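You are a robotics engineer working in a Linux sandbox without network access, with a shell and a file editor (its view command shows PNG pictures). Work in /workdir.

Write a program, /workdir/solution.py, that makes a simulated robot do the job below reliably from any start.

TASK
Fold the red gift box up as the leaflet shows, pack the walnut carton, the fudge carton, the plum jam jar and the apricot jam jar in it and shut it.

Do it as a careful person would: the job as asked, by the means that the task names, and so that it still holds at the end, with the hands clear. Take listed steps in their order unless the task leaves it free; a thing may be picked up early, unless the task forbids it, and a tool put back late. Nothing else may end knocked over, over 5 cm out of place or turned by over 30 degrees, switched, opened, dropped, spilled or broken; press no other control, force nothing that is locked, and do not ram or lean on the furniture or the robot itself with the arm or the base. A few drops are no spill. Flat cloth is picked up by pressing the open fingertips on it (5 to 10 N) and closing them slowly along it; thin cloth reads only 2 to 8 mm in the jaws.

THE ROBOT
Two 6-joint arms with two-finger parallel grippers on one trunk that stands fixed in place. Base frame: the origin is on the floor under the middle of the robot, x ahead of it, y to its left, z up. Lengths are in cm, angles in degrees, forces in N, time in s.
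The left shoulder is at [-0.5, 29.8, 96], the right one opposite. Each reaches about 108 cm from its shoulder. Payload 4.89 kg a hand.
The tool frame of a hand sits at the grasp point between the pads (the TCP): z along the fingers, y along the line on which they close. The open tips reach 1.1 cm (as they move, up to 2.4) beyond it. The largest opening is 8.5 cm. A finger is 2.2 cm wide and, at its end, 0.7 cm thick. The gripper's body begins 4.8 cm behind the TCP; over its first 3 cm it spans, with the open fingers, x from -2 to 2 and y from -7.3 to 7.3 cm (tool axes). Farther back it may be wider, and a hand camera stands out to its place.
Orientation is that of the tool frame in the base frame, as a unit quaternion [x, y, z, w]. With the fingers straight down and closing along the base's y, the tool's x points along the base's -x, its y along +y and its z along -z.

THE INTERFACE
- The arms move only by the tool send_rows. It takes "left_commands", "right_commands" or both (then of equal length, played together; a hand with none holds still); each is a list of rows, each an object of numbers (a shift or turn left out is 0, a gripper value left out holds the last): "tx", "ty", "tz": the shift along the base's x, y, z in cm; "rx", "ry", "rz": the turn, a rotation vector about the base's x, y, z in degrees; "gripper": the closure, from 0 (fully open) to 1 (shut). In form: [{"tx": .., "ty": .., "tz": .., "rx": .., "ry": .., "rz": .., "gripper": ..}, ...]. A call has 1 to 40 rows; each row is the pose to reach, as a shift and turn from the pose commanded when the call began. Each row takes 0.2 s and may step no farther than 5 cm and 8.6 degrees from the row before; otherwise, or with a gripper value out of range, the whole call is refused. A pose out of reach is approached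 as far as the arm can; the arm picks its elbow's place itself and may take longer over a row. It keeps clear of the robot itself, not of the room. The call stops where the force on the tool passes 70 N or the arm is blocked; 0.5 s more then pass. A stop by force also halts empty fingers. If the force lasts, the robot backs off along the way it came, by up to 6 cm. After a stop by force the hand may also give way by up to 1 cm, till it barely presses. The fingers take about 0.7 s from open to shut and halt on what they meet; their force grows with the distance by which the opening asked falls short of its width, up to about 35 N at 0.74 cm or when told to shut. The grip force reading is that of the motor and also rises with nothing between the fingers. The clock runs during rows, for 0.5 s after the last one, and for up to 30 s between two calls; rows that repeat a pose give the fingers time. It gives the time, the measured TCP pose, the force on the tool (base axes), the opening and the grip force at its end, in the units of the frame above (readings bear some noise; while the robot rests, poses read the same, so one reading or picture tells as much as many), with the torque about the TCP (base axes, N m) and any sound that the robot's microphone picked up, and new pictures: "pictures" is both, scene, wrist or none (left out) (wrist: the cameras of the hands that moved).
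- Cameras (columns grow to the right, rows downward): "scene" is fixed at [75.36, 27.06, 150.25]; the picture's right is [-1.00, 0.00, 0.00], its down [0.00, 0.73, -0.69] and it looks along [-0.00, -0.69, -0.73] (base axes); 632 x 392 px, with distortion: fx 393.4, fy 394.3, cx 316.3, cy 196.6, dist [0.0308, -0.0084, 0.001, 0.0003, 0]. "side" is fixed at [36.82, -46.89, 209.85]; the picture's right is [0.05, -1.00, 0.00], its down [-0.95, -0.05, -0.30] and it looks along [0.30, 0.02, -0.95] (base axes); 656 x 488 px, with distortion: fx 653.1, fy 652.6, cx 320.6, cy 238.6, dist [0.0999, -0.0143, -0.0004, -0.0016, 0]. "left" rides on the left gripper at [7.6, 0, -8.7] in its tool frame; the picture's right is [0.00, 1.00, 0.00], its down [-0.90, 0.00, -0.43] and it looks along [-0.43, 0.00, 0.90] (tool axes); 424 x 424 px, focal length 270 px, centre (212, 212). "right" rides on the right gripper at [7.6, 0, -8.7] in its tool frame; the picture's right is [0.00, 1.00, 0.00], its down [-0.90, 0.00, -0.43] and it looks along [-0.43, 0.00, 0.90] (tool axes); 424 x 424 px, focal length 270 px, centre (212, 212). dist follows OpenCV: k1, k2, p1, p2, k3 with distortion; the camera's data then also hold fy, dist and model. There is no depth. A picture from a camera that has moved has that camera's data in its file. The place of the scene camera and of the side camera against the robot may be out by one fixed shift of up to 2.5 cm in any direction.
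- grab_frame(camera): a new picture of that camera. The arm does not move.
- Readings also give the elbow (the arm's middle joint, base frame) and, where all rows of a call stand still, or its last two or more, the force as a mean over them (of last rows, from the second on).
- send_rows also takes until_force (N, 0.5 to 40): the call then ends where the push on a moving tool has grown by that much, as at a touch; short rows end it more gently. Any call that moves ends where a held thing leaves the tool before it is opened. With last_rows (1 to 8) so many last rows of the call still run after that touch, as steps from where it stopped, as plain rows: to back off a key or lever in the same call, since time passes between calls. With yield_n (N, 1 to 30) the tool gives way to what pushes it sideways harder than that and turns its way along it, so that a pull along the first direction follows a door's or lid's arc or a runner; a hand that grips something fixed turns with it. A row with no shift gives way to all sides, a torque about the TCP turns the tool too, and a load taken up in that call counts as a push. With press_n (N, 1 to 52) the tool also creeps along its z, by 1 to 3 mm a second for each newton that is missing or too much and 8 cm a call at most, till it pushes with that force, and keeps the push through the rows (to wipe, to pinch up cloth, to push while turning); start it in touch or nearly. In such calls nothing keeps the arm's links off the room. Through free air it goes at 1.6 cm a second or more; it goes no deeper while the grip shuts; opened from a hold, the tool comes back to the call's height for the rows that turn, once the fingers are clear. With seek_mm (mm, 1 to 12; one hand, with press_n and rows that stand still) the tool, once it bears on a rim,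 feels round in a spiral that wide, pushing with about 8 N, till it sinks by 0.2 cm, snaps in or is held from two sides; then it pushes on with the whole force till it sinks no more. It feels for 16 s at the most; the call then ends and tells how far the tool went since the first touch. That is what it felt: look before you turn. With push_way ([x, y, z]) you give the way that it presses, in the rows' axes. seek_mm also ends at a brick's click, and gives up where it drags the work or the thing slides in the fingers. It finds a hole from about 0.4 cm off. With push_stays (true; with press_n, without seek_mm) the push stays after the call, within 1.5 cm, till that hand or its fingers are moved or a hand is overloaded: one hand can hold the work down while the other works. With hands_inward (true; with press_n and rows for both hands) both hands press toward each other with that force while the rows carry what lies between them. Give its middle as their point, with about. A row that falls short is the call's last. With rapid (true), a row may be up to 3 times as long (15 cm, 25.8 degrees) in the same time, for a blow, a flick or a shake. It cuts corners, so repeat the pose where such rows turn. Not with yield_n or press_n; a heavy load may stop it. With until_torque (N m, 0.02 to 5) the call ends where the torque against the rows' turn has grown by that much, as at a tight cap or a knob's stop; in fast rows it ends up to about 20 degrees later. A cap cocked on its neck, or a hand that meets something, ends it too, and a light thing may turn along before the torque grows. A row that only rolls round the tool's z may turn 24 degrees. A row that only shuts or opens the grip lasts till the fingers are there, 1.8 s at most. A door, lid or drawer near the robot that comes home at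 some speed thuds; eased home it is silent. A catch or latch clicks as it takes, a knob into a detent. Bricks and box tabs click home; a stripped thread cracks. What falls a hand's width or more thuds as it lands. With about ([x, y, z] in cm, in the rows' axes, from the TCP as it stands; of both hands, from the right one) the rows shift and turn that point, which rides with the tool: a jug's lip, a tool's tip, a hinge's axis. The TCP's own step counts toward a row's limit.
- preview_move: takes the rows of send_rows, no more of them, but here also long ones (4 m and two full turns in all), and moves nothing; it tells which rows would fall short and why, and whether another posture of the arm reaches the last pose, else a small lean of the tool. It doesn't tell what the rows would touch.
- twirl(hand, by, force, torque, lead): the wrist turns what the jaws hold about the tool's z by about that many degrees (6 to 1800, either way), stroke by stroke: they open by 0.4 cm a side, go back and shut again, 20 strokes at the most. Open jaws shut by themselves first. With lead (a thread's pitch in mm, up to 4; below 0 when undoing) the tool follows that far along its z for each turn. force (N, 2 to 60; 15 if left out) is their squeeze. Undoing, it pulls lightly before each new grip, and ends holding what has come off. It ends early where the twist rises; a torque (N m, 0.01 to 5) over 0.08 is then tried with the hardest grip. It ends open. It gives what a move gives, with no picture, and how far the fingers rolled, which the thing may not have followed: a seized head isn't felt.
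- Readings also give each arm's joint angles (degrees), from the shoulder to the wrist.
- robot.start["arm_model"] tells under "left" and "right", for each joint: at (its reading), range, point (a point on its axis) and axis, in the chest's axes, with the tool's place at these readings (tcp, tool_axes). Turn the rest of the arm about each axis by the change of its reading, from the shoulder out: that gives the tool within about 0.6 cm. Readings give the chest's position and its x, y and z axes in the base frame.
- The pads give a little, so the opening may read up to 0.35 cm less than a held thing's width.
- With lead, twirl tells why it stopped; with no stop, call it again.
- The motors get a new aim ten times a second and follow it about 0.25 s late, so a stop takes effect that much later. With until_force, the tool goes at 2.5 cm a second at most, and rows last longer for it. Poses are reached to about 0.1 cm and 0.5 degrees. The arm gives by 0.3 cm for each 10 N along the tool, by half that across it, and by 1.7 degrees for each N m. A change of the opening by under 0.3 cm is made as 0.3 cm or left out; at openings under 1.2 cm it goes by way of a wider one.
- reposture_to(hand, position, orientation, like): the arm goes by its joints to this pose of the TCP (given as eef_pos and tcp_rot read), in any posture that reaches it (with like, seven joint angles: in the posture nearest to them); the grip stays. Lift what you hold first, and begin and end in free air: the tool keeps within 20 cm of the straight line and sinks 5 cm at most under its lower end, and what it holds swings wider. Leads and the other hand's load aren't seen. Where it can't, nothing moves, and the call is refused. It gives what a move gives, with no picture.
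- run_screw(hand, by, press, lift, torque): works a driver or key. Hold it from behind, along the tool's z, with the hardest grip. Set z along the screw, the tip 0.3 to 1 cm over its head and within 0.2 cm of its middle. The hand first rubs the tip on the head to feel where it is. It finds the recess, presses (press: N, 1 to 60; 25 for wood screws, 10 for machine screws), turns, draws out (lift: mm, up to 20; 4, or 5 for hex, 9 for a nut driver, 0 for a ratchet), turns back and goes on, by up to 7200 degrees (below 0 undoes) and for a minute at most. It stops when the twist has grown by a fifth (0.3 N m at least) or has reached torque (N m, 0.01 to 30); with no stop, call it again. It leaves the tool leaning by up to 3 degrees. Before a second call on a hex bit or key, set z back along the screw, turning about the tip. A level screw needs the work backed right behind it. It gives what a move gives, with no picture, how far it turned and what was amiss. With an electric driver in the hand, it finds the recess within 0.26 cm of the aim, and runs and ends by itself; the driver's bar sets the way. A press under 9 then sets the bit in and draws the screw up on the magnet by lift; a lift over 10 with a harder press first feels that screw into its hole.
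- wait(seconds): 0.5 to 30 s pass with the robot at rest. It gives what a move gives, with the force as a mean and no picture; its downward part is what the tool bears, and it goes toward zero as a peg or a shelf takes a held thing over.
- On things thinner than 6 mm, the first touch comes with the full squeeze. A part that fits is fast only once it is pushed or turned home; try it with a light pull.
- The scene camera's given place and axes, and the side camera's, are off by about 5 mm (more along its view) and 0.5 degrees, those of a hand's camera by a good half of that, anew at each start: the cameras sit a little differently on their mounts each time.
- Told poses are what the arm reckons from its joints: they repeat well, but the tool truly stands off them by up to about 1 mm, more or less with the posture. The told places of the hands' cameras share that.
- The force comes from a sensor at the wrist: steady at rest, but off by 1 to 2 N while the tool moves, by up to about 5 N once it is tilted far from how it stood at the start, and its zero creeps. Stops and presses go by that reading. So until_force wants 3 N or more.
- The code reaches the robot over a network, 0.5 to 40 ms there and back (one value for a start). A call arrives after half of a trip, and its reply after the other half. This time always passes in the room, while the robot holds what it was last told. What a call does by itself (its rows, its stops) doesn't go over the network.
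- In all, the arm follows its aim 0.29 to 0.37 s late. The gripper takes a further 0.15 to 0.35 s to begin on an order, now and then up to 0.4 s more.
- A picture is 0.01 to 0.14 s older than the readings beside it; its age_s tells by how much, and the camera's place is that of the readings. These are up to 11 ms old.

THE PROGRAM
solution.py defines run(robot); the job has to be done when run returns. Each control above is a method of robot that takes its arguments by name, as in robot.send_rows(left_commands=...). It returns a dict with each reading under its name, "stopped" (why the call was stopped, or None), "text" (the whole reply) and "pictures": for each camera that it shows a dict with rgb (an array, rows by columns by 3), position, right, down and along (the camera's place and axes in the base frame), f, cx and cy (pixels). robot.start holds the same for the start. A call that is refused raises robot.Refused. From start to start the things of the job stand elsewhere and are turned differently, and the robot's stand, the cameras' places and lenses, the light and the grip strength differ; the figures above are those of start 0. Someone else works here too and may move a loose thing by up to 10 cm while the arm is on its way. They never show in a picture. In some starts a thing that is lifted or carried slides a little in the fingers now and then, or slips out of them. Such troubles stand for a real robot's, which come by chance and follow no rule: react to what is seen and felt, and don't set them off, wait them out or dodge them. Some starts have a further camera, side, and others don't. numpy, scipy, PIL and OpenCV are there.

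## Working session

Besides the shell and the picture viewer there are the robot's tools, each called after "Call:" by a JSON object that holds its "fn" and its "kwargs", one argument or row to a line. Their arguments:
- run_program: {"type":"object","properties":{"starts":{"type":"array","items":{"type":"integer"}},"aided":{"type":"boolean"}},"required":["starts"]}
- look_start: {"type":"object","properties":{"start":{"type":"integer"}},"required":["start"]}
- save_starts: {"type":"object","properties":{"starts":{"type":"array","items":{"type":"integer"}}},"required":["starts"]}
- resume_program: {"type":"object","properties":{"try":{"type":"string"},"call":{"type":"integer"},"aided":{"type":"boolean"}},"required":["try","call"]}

Start 0 reads:
time: 0.0
left_eef_pos: [56.04, 0.07, 101.74]
left_tcp_rot: [0.0, 1.0, 0.0, 0.0]
left_contact_force: [0.0, 0.0, 0.0]
left_moment: [0.0, 0.0, 0.0]
left_finger_gap: 8.52
left_grasp_force: 0.1
left_joint angles: [28.1, 21.9, 0.0, 82.1, 104.0, 90.0, 28.1]
left_elbow: [19.71, 33.9, 135.4]
right_eef_pos: [55.39, -52.74, 105.62]
right_tcp_rot: [0.001, 1.0, 0.0, 0.001]
right_contact_force: [0.0, 0.0, 0.0]
right_moment: [0.0, 0.0, 0.0]
right_finger_gap: 8.52
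right_grasp_force: 0.1
right_joint angles: [-27.7, 0.7, 0.0, 102.2, 102.9, 90.0, -27.6]
right_elbow: [6.81, -41.61, 138.5]
chest position: [0.01, -0.01, 95.98]
chest axes: [[1.0, 0.0, 0.0], [0.0, 1.0, 0.0], [0.0, 0.0, 1.0]]
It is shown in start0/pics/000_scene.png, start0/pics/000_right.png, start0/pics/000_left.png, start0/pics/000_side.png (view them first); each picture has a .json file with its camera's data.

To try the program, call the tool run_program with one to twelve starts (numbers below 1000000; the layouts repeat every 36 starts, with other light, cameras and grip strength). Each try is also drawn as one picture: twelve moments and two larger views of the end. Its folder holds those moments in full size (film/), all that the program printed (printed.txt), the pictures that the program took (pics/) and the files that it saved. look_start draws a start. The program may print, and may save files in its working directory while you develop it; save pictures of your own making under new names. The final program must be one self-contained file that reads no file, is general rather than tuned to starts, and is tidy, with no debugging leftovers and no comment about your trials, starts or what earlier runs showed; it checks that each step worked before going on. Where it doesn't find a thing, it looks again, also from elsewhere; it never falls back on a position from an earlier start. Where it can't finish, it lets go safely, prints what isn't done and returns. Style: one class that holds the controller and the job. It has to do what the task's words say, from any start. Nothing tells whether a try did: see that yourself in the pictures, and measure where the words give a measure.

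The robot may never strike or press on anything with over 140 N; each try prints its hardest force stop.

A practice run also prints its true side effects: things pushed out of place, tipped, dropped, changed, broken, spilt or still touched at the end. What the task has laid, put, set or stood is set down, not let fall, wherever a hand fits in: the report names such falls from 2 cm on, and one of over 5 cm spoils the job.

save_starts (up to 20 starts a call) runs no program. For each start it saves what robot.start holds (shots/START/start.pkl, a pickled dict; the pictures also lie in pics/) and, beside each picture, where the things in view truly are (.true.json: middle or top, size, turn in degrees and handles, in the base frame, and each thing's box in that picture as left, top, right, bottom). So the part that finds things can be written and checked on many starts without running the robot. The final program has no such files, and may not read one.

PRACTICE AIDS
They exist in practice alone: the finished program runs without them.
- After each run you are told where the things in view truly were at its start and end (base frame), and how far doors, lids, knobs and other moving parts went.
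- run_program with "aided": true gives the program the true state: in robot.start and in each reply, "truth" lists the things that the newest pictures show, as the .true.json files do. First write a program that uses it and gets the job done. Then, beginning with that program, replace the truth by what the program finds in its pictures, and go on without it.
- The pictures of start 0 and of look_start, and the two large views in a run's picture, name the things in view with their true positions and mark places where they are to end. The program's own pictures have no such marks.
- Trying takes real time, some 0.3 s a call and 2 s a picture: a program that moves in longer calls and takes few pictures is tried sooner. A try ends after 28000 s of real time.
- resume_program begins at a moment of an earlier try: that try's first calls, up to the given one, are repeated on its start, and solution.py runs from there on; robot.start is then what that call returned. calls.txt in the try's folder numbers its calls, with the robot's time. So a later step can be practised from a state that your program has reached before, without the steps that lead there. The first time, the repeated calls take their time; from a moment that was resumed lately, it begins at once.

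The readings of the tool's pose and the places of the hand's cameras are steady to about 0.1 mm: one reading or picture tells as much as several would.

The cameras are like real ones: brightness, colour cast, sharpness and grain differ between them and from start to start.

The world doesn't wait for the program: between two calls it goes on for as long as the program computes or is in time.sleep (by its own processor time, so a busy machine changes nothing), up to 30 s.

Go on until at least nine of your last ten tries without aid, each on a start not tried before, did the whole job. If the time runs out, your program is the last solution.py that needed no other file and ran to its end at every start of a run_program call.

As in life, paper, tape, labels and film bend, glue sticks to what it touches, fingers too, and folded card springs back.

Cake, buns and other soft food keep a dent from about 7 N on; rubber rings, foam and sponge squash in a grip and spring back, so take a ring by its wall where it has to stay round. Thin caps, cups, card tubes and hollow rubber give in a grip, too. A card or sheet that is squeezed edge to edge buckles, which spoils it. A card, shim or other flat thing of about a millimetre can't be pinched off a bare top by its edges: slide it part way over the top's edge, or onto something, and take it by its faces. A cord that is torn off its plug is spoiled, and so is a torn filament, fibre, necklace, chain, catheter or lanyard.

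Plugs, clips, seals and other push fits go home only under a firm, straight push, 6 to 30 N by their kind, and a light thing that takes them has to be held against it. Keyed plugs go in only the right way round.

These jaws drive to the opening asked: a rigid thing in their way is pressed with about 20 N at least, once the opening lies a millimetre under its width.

```bash
cd /workdir; ls -laR . | head -50; nproc; free -g; python3 -V; pip list 2>/dev/null | head -50
```

```text
.:
total 16
drwxr-xr-x  4 agent agent 4096 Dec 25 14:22 .
drwxr-xr-x 22 root  root  4096 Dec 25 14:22 ..
drwxr-xr-x  2 agent agent 4096 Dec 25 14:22 pics
drwxr-xr-x  3 agent agent 4096 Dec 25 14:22 start0

./pics:
total 8
drwxr-xr-x 2 agent agent 4096 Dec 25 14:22 .
drwxr-xr-x 4 agent agent 4096 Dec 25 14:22 ..

./start0:
total 12
drwxr-xr-x 3 agent agent 4096 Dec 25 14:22 .
drwxr-xr-x 4 agent agent 4096 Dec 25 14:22 ..
drwxr-xr-x 2 agent agent 4096 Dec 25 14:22 pics

./start0/pics:
total 1196
drwxr-xr-x 2 agent agent   4096 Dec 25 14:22 .
drwxr-xr-x 3 agent agent   4096 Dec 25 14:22 ..
-rw-r--r-- 1 agent agent    190 Jan  1  1970 000_left.json
-rw-r--r-- 1 agent agent 222891 Jan  1  1970 000_left.png
-rw-r--r-- 1 agent agent    194 Jan  1  1970 000_right.json
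-rw-r--r-- 1 agent agent 229700 Jan  1  1970 000_right.png
-rw-r--r-- 1 agent agent    267 Jan  1  1970 000_scene.json
-rw-r--r-- 1 agent agent 330425 Jan  1  1970 000_scene.png
-rw-r--r-- 1 agent agent    275 Jan  1  1970 000_side.json
-rw-r--r-- 1 agent agent 405709 Jan  1  1970 000_side.png
2
               total        used        free      shared  buff/cache   available
Mem:               3           0           3           0           0           3
Swap:              0           0           0
Python 3.13.15
```

View /workdir/start0/pics/000_scene.png

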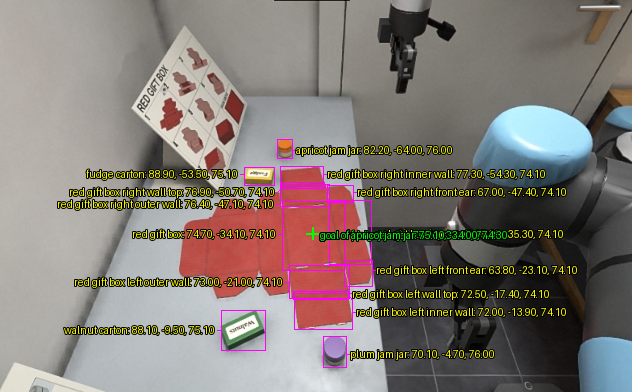

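View /workdir/start0/pics/000_right.png

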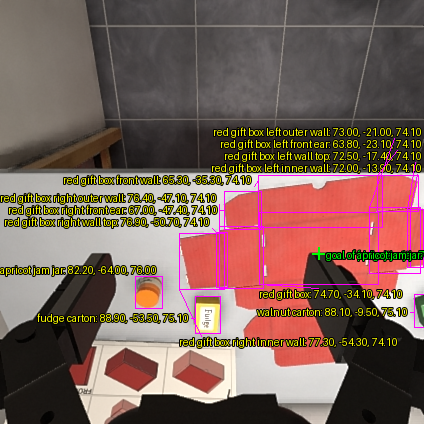

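View /workdir/start0/pics/000_left.png

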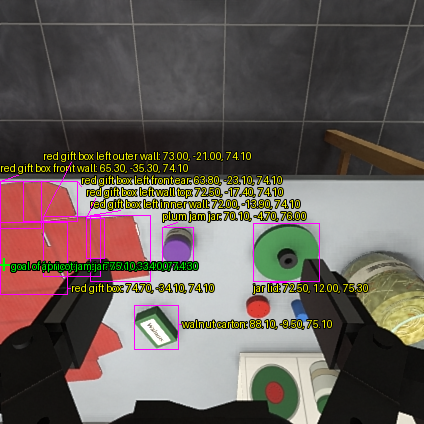

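View /workdir/start0/pics/000_side.png

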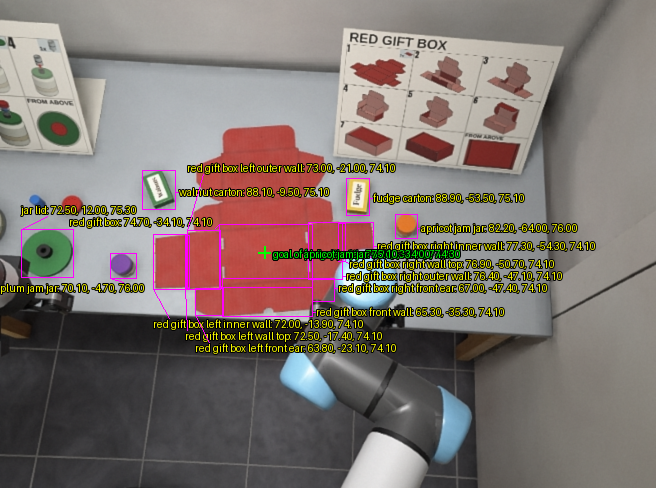

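Call:
{"fn": "save_starts", "kwargs": {
  "starts": [0,1,2,3,4,5,6,7,8,9,10,11,12,13,14,15,16,17,18,19]
}}

```text
shots/0: start.pkl, pics/000_scene.true.json, pics/000_right.true.json, pics/000_left.true.json, pics/000_side.true.json
shots/1: start.pkl, pics/000_scene.true.json, pics/000_right.true.json, pics/000_left.true.json, pics/000_side.true.json
shots/2: start.pkl, pics/000_scene.true.json, pics/000_right.true.json, pics/000_left.true.json, pics/000_side.true.json
shots/3: start.pkl, pics/000_scene.true.json, pics/000_right.true.json, pics/000_left.true.json, pics/000_side.true.json
shots/4: start.pkl, pics/000_scene.true.json, pics/000_right.true.json, pics/000_left.true.json, pics/000_side.true.json
shots/5: start.pkl, pics/000_scene.true.json, pics/000_right.true.json, pics/000_left.true.json, pics/000_side.true.json
shots/6: start.pkl, pics/000_scene.true.json, pics/000_right.true.json, pics/000_left.true.json, pics/000_side.true.json
shots/7: start.pkl, pics/000_scene.true.json, pics/000_right.true.json, pics/000_left.true.json, pics/000_side.true.json
shots/8: start.pkl, pics/000_scene.true.json, pics/000_right.true.json, pics/000_left.true.json, pics/000_side.true.json
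shots/9: start.pkl, pics/000_scene.true.json, pics/000_right.true.json, pics/000_left.true.json, pics/000_side.true.json
shots/10: start.pkl, pics/000_scene.true.json, pics/000_right.true.json, pics/000_left.true.json, pics/000_side.true.json
shots/11: start.pkl, pics/000_scene.true.json, pics/000_right.true.json, pics/000_left.true.json, pics/000_side.true.json
shots/12: start.pkl, pics/000_scene.true.json, pics/000_right.true.json, pics/000_left.true.json, pics/000_side.true.json
shots/13: start.pkl, pics/000_scene.true.json, pics/000_right.true.json, pics/000_left.true.json, pics/000_side.true.json
shots/14: start.pkl, pics/000_scene.true.json, pics/000_right.true.json, pics/000_left.true.json, pics/000_side.true.json
shots/15: start.pkl, pics/000_scene.true.json, pics/000_right.true.json, pics/000_left.true.json, pics/000_side.true.json
shots/16: start.pkl, pics/000_scene.true.json, pics/000_right.true.json, pics/000_left.true.json, pics/000_side.true.json
shots/17: start.pkl, pics/000_scene.true.json, pics/000_right.true.json, pics/000_left.true.json, pics/000_side.true.json
shots/18: start.pkl, pics/000_scene.true.json, pics/000_right.true.json, pics/000_left.true.json, pics/000_side.true.json
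shots/19: start.pkl, pics/000_scene.true.json, pics/000_right.true.json, pics/000_left.true.json, pics/000_side.true.json
```

```bash
cd /workdir; cat start0/pics/*.json; python3 -c "
import numpy, scipy, cv2, PIL; print(numpy.__version__, scipy.__version__, cv2.__version__, PIL.__version__)"; python3 -c "import matplotlib; print(matplotlib.__version__)"; python3 -c "import mujoco"; df -h .
```

```text
{"position": [48.42, 0.1, 110.3], "right": [0.0008, 1.0, -0.0005], "down": [0.9024, -0.0005, 0.431], "along": [0.431, -0.0007, -0.9024], "f": 270.1, "cx": 212.0, "cy": 212.0, "age_s": 0.096}{"position": [47.8, -52.73, 114.26], "right": [0.0015, 1.0, -0.0007], "down": [0.9018, -0.001, 0.4322], "along": [0.4322, -0.0012, -0.9018], "f": 270.1, "cx": 212.0, "cy": 212.0, "age_s": 0.113}{"position": [75.36, 27.06, 150.25], "right": [-1.0, 0.004, 0.0], "down": [0.0029, 0.726, -0.6877], "along": [-0.0027, -0.6877, -0.726], "f": 393.4, "cx": 316.3, "cy": 196.6, "fy": 394.3, "dist": [0.0308, -0.0084, 0.001, 0.0003, 0], "model": "radial", "age_s": 0.105}{"position": [36.82, -46.89, 209.85], "right": [0.0506, -0.9987, 0.0], "down": [-0.952, -0.0483, -0.3024], "along": [0.302, 0.0153, -0.9532], "f": 653.1, "cx": 320.6, "cy": 238.6, "fy": 652.6, "dist": [0.0999, -0.0143, -0.0004, -0.0016, 0], "model": "radial", "age_s": 0.112}2.3.5 1.16.1 4.12.0 12.3.0
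Filesystem      Size  Used Avail Use% Mounted on
/dev/vda        252G  1.4G   80G   2% /Traceback (most recent call last):
  File "<string>", line 1, in <module>
    import matplotlib; print(matplotlib.__version__)
    ^^^^^^^^^^^^^^^^^
ModuleNotFoundError: No module named 'matplotlib'
```

Call:
{"fn": "save_starts", "kwargs": {
  "starts": [20,21,22,23,24,25,26,27,28,29,30,31,32,33,34,35]
}}

```text
shots/20: start.pkl, pics/000_scene.true.json, pics/000_right.true.json, pics/000_left.true.json, pics/000_side.true.json
shots/21: start.pkl, pics/000_scene.true.json, pics/000_right.true.json, pics/000_left.true.json, pics/000_side.true.json
shots/22: start.pkl, pics/000_scene.true.json, pics/000_right.true.json, pics/000_left.true.json, pics/000_side.true.json
shots/23: start.pkl, pics/000_scene.true.json, pics/000_right.true.json, pics/000_left.true.json, pics/000_side.true.json
shots/24: start.pkl, pics/000_scene.true.json, pics/000_right.true.json, pics/000_left.true.json, pics/000_side.true.json
shots/25: start.pkl, pics/000_scene.true.json, pics/000_right.true.json, pics/000_left.true.json, pics/000_side.true.json
shots/26: start.pkl, pics/000_scene.true.json, pics/000_right.true.json, pics/000_left.true.json, pics/000_side.true.json
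shots/27: start.pkl, pics/000_scene.true.json, pics/000_right.true.json, pics/000_left.true.json, pics/000_side.true.json
shots/28: start.pkl, pics/000_scene.true.json, pics/000_right.true.json, pics/000_left.true.json, pics/000_side.true.json
shots/29: start.pkl, pics/000_scene.true.json, pics/000_right.true.json, pics/000_left.true.json, pics/000_side.true.json
shots/30: start.pkl, pics/000_scene.true.json, pics/000_right.true.json, pics/000_left.true.json, pics/000_side.true.json
shots/31: start.pkl, pics/000_scene.true.json, pics/000_right.true.json, pics/000_left.true.json, pics/000_side.true.json
shots/32: start.pkl, pics/000_scene.true.json, pics/000_right.true.json, pics/000_left.true.json, pics/000_side.true.json
shots/33: start.pkl, pics/000_scene.true.json, pics/000_right.true.json, pics/000_left.true.json, pics/000_side.true.json
shots/34: start.pkl, pics/000_scene.true.json, pics/000_right.true.json, pics/000_left.true.json, pics/000_side.true.json
shots/35: start.pkl, pics/000_scene.true.json, pics/000_right.true.json, pics/000_left.true.json, pics/000_side.true.json
```

```bash
cd /workdir; ls shots/0 shots/0/pics; cat shots/0/pics/000_side.true.json; python3 -c "
import pickle
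d=pickle.load(open('shots/0/start.pkl','rb'))
for k,v in d.items():
    if k!='pictures': print(k, repr(v))
for k,v in d['pictures'].items(): print(k, {a:(b if a!='rgb' else b.shape) for a,b in v.items()})
"
```

```text
shots/0:
pics
start.pkl

shots/0/pics:
000_left.json
000_left.png
000_left.true.json
000_right.json
000_right.png
000_right.true.json
000_scene.json
000_scene.png
000_scene.true.json
000_side.json
000_side.png
000_side.true.json
{"time_s": 0.0, "things": [{"name": "red gift box", "centre": [74.7, -34.1, 74.1], "size": [19.6, 12.3, 0.3], "yaw": -83.0, "tilt": 0, "foot_top_z": [74.0, 74.3], "box": [219, 224, 312, 287]}, {"name": "walnut carton", "centre": [88.1, -9.5, 75.1], "size": [4.5, 7.5, 2.2], "yaw": -63.0, "tilt": 0, "foot_top_z": [74.0, 76.2], "box": [142, 170, 175, 209]}, {"name": "red gift box inside", "top": [75.1, -34.0, 74.3], "size": [15.2, 9.6], "yaw": -83.0}, {"name": "fudge carton", "centre": [88.9, -53.5, 75.1], "size": [4.5, 7.5, 2.2], "yaw": -94.0, "tilt": 0, "foot_top_z": [74.0, 76.2], "box": [346, 178, 369, 215]}, {"name": "plum jam jar", "centre": [70.1, -4.7, 76.0], "size": [4.2, 4.2, 4.1], "yaw": -65.0, "tilt": 0, "foot_top_z": [74.0, 78.1], "box": [110, 253, 136, 278]}, {"name": "apricot jam jar", "centre": [82.2, -64.0, 76.0], "size": [4.2, 4.2, 4.1], "yaw": -72.0, "tilt": 0, "foot_top_z": [74.0, 78.1], "box": [395, 214, 417, 238]}, {"name": "jar lid", "centre": [72.5, 12.0, 75.3], "size": [10.2, 10.2, 2.7], "yaw": 0.0, "tilt": 0, "foot_top_z": [74.0, 76.7], "box": [21, 229, 73, 277]}, {"name": "red gift box right front ear", "centre": [67.0, -47.4, 74.1], "handles": [[67.7, -49.6, 74.1]], "moves": "turns", "axis": [-0.99, -0.13, 0.0], "pivot": [66.5, -44.7, 74.1], "now": -0.0, "shut_open": [90.0, 0.0], "box": [312, 278, 334, 301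]}, {"name": "red gift box left inner wall", "centre": [72.0, -13.9, 74.1], "handles": [[71.7, -11.4, 74.1]], "moves": "turns", "axis": [0.99, 0.13, 0.0], "pivot": [72.4, -17.1, 74.1], "now": 0.0, "shut_open": [90.0, 0.0], "box": [153, 234, 186, 289]}, {"name": "red gift box left wall top", "centre": [72.5, -17.4, 74.1], "moves": "turns", "axis": [0.99, 0.13, 0.0], "pivot": [72.5, -17.8, 74.1], "now": 0.0, "shut_open": [90.0, 0.0], "box": [185, 235, 189, 288]}, {"name": "red gift box left front ear", "centre": [63.8, -23.1, 74.1], "handles": [[63.9, -20.9, 74.1]], "moves": "turns", "axis": [0.99, 0.13, 0.0], "pivot": [64.0, -25.9, 74.1], "now": -0.0, "shut_open": [90.0, 0.0], "box": [195, 288, 223, 315]}, {"name": "red gift box front wall", "centre": [65.3, -35.3, 74.1], "moves": "turns", "axis": [-0.13, 0.99, 0.0], "pivot": [68.6, -34.9, 74.1], "now": 0.0, "shut_open": [90.0, 0.0], "box": [222, 278, 312, 316]}, {"name": "red gift box right wall top", "centre": [76.9, -50.7, 74.1], "moves": "turns", "axis": [-0.99, -0.13, 0.0], "pivot": [76.8, -50.4, 74.1], "now": 0.0, "shut_open": [90.0, 0.0], "box": [338, 223, 345, 261]}, {"name": "red gift box right outer wall", "centre": [76.4, -47.1, 74.1], "moves": "turns", "axis": [-0.99, -0.13, 0.0], "pivot": [76.0, -43.8, 74.1], "now": 0.0, "shut_open": [90.0, 0.0], "box": [308, 222, 342, 279]}, {"name": "red gift box right inner wall", "centre": [77.3, -54.3, 74.1], "handles": [[77.7, -56.7, 74.1]], "moves": "turns", "axis": [-0.99, -0.13, 0.0], "pivot": [76.9, -51.0, 74.1], "now": 0.0, "shut_open": [90.0, 0.0], "box": [342, 222, 373, 257]}, {"name": "red gift box left outer wall", "centre": [73.0, -21.0, 74.1], "moves": "turns", "axis": [0.99, 0.13, 0.0], "pivot": [73.4, -24.3, 74.1], "now": 0.0, "shut_open": [90.0, 0.0], "box":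 [187, 230, 220, 289]}]}stopped None
text 'time: 0.0\nleft_eef_pos: [56.04, 0.07, 101.74]\nleft_tcp_rot: [0.0, 1.0, 0.0, 0.0]\nleft_contact_force: [0.0, 0.0, 0.0]\nleft_moment: [0.0, 0.0, 0.0]\nleft_finger_gap: 8.52\nleft_grasp_force: 0.1\nleft_joint angles: [28.1, 21.9, 0.0, 82.1, 104.0, 90.0, 28.1]\nleft_elbow: [19.71, 33.9, 135.4]\nright_eef_pos: [55.39, -52.74, 105.62]\nright_tcp_rot: [0.001, 1.0, 0.0, 0.001]\nright_contact_force: [0.0, 0.0, 0.0]\nright_moment: [0.0, 0.0, 0.0]\nright_finger_gap: 8.52\nright_grasp_force: 0.1\nright_joint angles: [-27.7, 0.7, 0.0, 102.2, 102.9, 90.0, -27.6]\nright_elbow: [6.81, -41.61, 138.5]\nchest position: [0.01, -0.01, 95.98]\nchest axes: [[1.0, 0.0, 0.0], [0.0, 1.0, 0.0], [0.0, 0.0, 1.0]]'
time 0.0
left_eef_pos [56.04, 0.07, 101.74]
left_tcp_rot [0.0, 1.0, 0.0, 0.0]
left_contact_force [0.0, 0.0, 0.0]
left_moment [0.0, 0.0, 0.0]
left_finger_gap 8.52
left_grasp_force 0.1
left_joint angles [28.1, 21.9, 0.0, 82.1, 104.0, 90.0, 28.1]
left_elbow [19.71, 33.9, 135.4]
right_eef_pos [55.39, -52.74, 105.62]
right_tcp_rot [0.001, 1.0, 0.0, 0.001]
right_contact_force [0.0, 0.0, 0.0]
right_moment [0.0, 0.0, 0.0]
right_finger_gap 8.52
right_grasp_force 0.1
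right_joint angles [-27.7, 0.7, 0.0, 102.2, 102.9, 90.0, -27.6]
right_elbow [6.81, -41.61, 138.5]
chest position [0.01, -0.01, 95.98]
chest axes [[1.0, 0.0, 0.0], [0.0, 1.0, 0.0], [0.0, 0.0, 1.0]]
arm_model {'left': {'at': [28.11, 21.92, 0.0, 82.09, 103.99, 89.99, 28.09], 'range': [[-170.0, 170.0], [-95.0, 112.0], [0.0, 0.0], [2.0, 164.0], [-66.0, 273.0], [-170.0, 170.0], [-175.0, 175.0]], 'point': [[6.0, 42.0, 0.0], [-0.5, 29.83, 0.0], [-0.5, 29.83, 0.0], [19.67, 33.91, 39.43], [53.21, 15.99, 29.94], [47.23, 4.78, 29.94], [56.04, 0.07, 19.93]], 'axis': [[0.0, 0.0, -1.0], [0.4712, 0.882, 0.0], [0.0, 0.0, 0.0], [0.4712, 0.882, 0.0], [-0.4712, -0.882, 0.0], [0.882, -0.4712, -0.0003], [0.0004, 0.0, 1.0]], 'slides': [False, False, False, False, False, False, False], 'tcp': [56.04, 0.07, 5.73], 'tool_axes': [[-1.0, 0.0004, 0.0004], [0.0004, 1.0, -0.0001], [-0.0004, 0.0, -1.0]]}, 'right': {'at': [-27.67, 0.65, 0.0, 102.15, 102.87, 89.98, -27.59], 'range': [[-170.0, 170.0], [-95.0, 112.0], [0.0, 0.0], [2.0, 164.0], [-66.0, 273.0], [-170.0, 170.0], [-175.0, 175.0]], 'point': [[6.0, -42.0, 0.0], [12.41, -29.78, 0.0], [12.41, -29.78, 0.0], [6.75, -41.61, 42.5], [40.61, -59.35, 33.81], [46.51, -48.11, 33.81], [55.37, -52.75, 23.82]], 'axis': [[0.0, 0.0, 1.0], [0.4643, 0.8857, 0.0], [0.0, 0.0, 0.0], [0.4643, 0.8857, 0.0], [-0.4643, -0.8857, 0.0], [-0.8857, 0.4643, -0.0011], [0.0012, -0.0002, -1.0]], 'slides': [False, False, False, False, False, False, False], 'tcp': [55.39, -52.75, 9.62], 'tool_axes': [[-1.0, 0.0014, -0.0012], [0.0014, 1.0, -0.0002], [0.0012, -0.0002, -1.0]]}}
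scene {'position': array([ 75.36,  27.06, 150.25]), 'right': array([-1.   ,  0.004,  0.   ]), 'down': array([ 0.0029,  0.726 , -0.6877]), 'along': array([-0.0027, -0.6877, -0.726 ]), 'f': 393.4, 'cx': 316.3, 'cy': 196.6, 'fy': 394.3, 'dist': array([ 0.0308, -0.0084,  0.001 ,  0.0003,  0.    ]), 'model': 'radial', 'age_s': 0.105, 'rgb': (392, 632, 3)}
right {'position': array([ 47.8 , -52.73, 114.26]), 'right': array([ 1.5e-03,  1.0e+00, -7.0e-04]), 'down': array([ 0.9018, -0.001 ,  0.4322]), 'along': array([ 0.4322, -0.0012, -0.9018]), 'f': 270.1, 'cx': 212.0, 'cy': 212.0, 'age_s': 0.113, 'rgb': (424, 424, 3)}
left {'position': array([4.842e+01, 1.000e-01, 1.103e+02]), 'right': array([ 8.e-04,  1.e+00, -5.e-04]), 'down': array([ 9.024e-01, -5.000e-04,  4.310e-01]), 'along': array([ 4.310e-01, -7.000e-04, -9.024e-01]), 'f': 270.1, 'cx': 212.0, 'cy': 212.0, 'age_s': 0.096, 'rgb': (424, 424, 3)}
side {'position': array([ 36.82, -46.89, 209.85]), 'right': array([ 0.0506, -0.9987,  0.    ]), 'down': array([-0.952 , -0.0483, -0.3024]), 'along': array([ 0.302 ,  0.0153, -0.9532]), 'f': 653.1, 'cx': 320.6, 'cy': 238.6, 'fy': 652.6, 'dist': array([ 0.0999, -0.0143, -0.0004, -0.0016,  0.    ]), 'model': 'radial', 'age_s': 0.112, 'rgb': (488, 656, 3)}
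```

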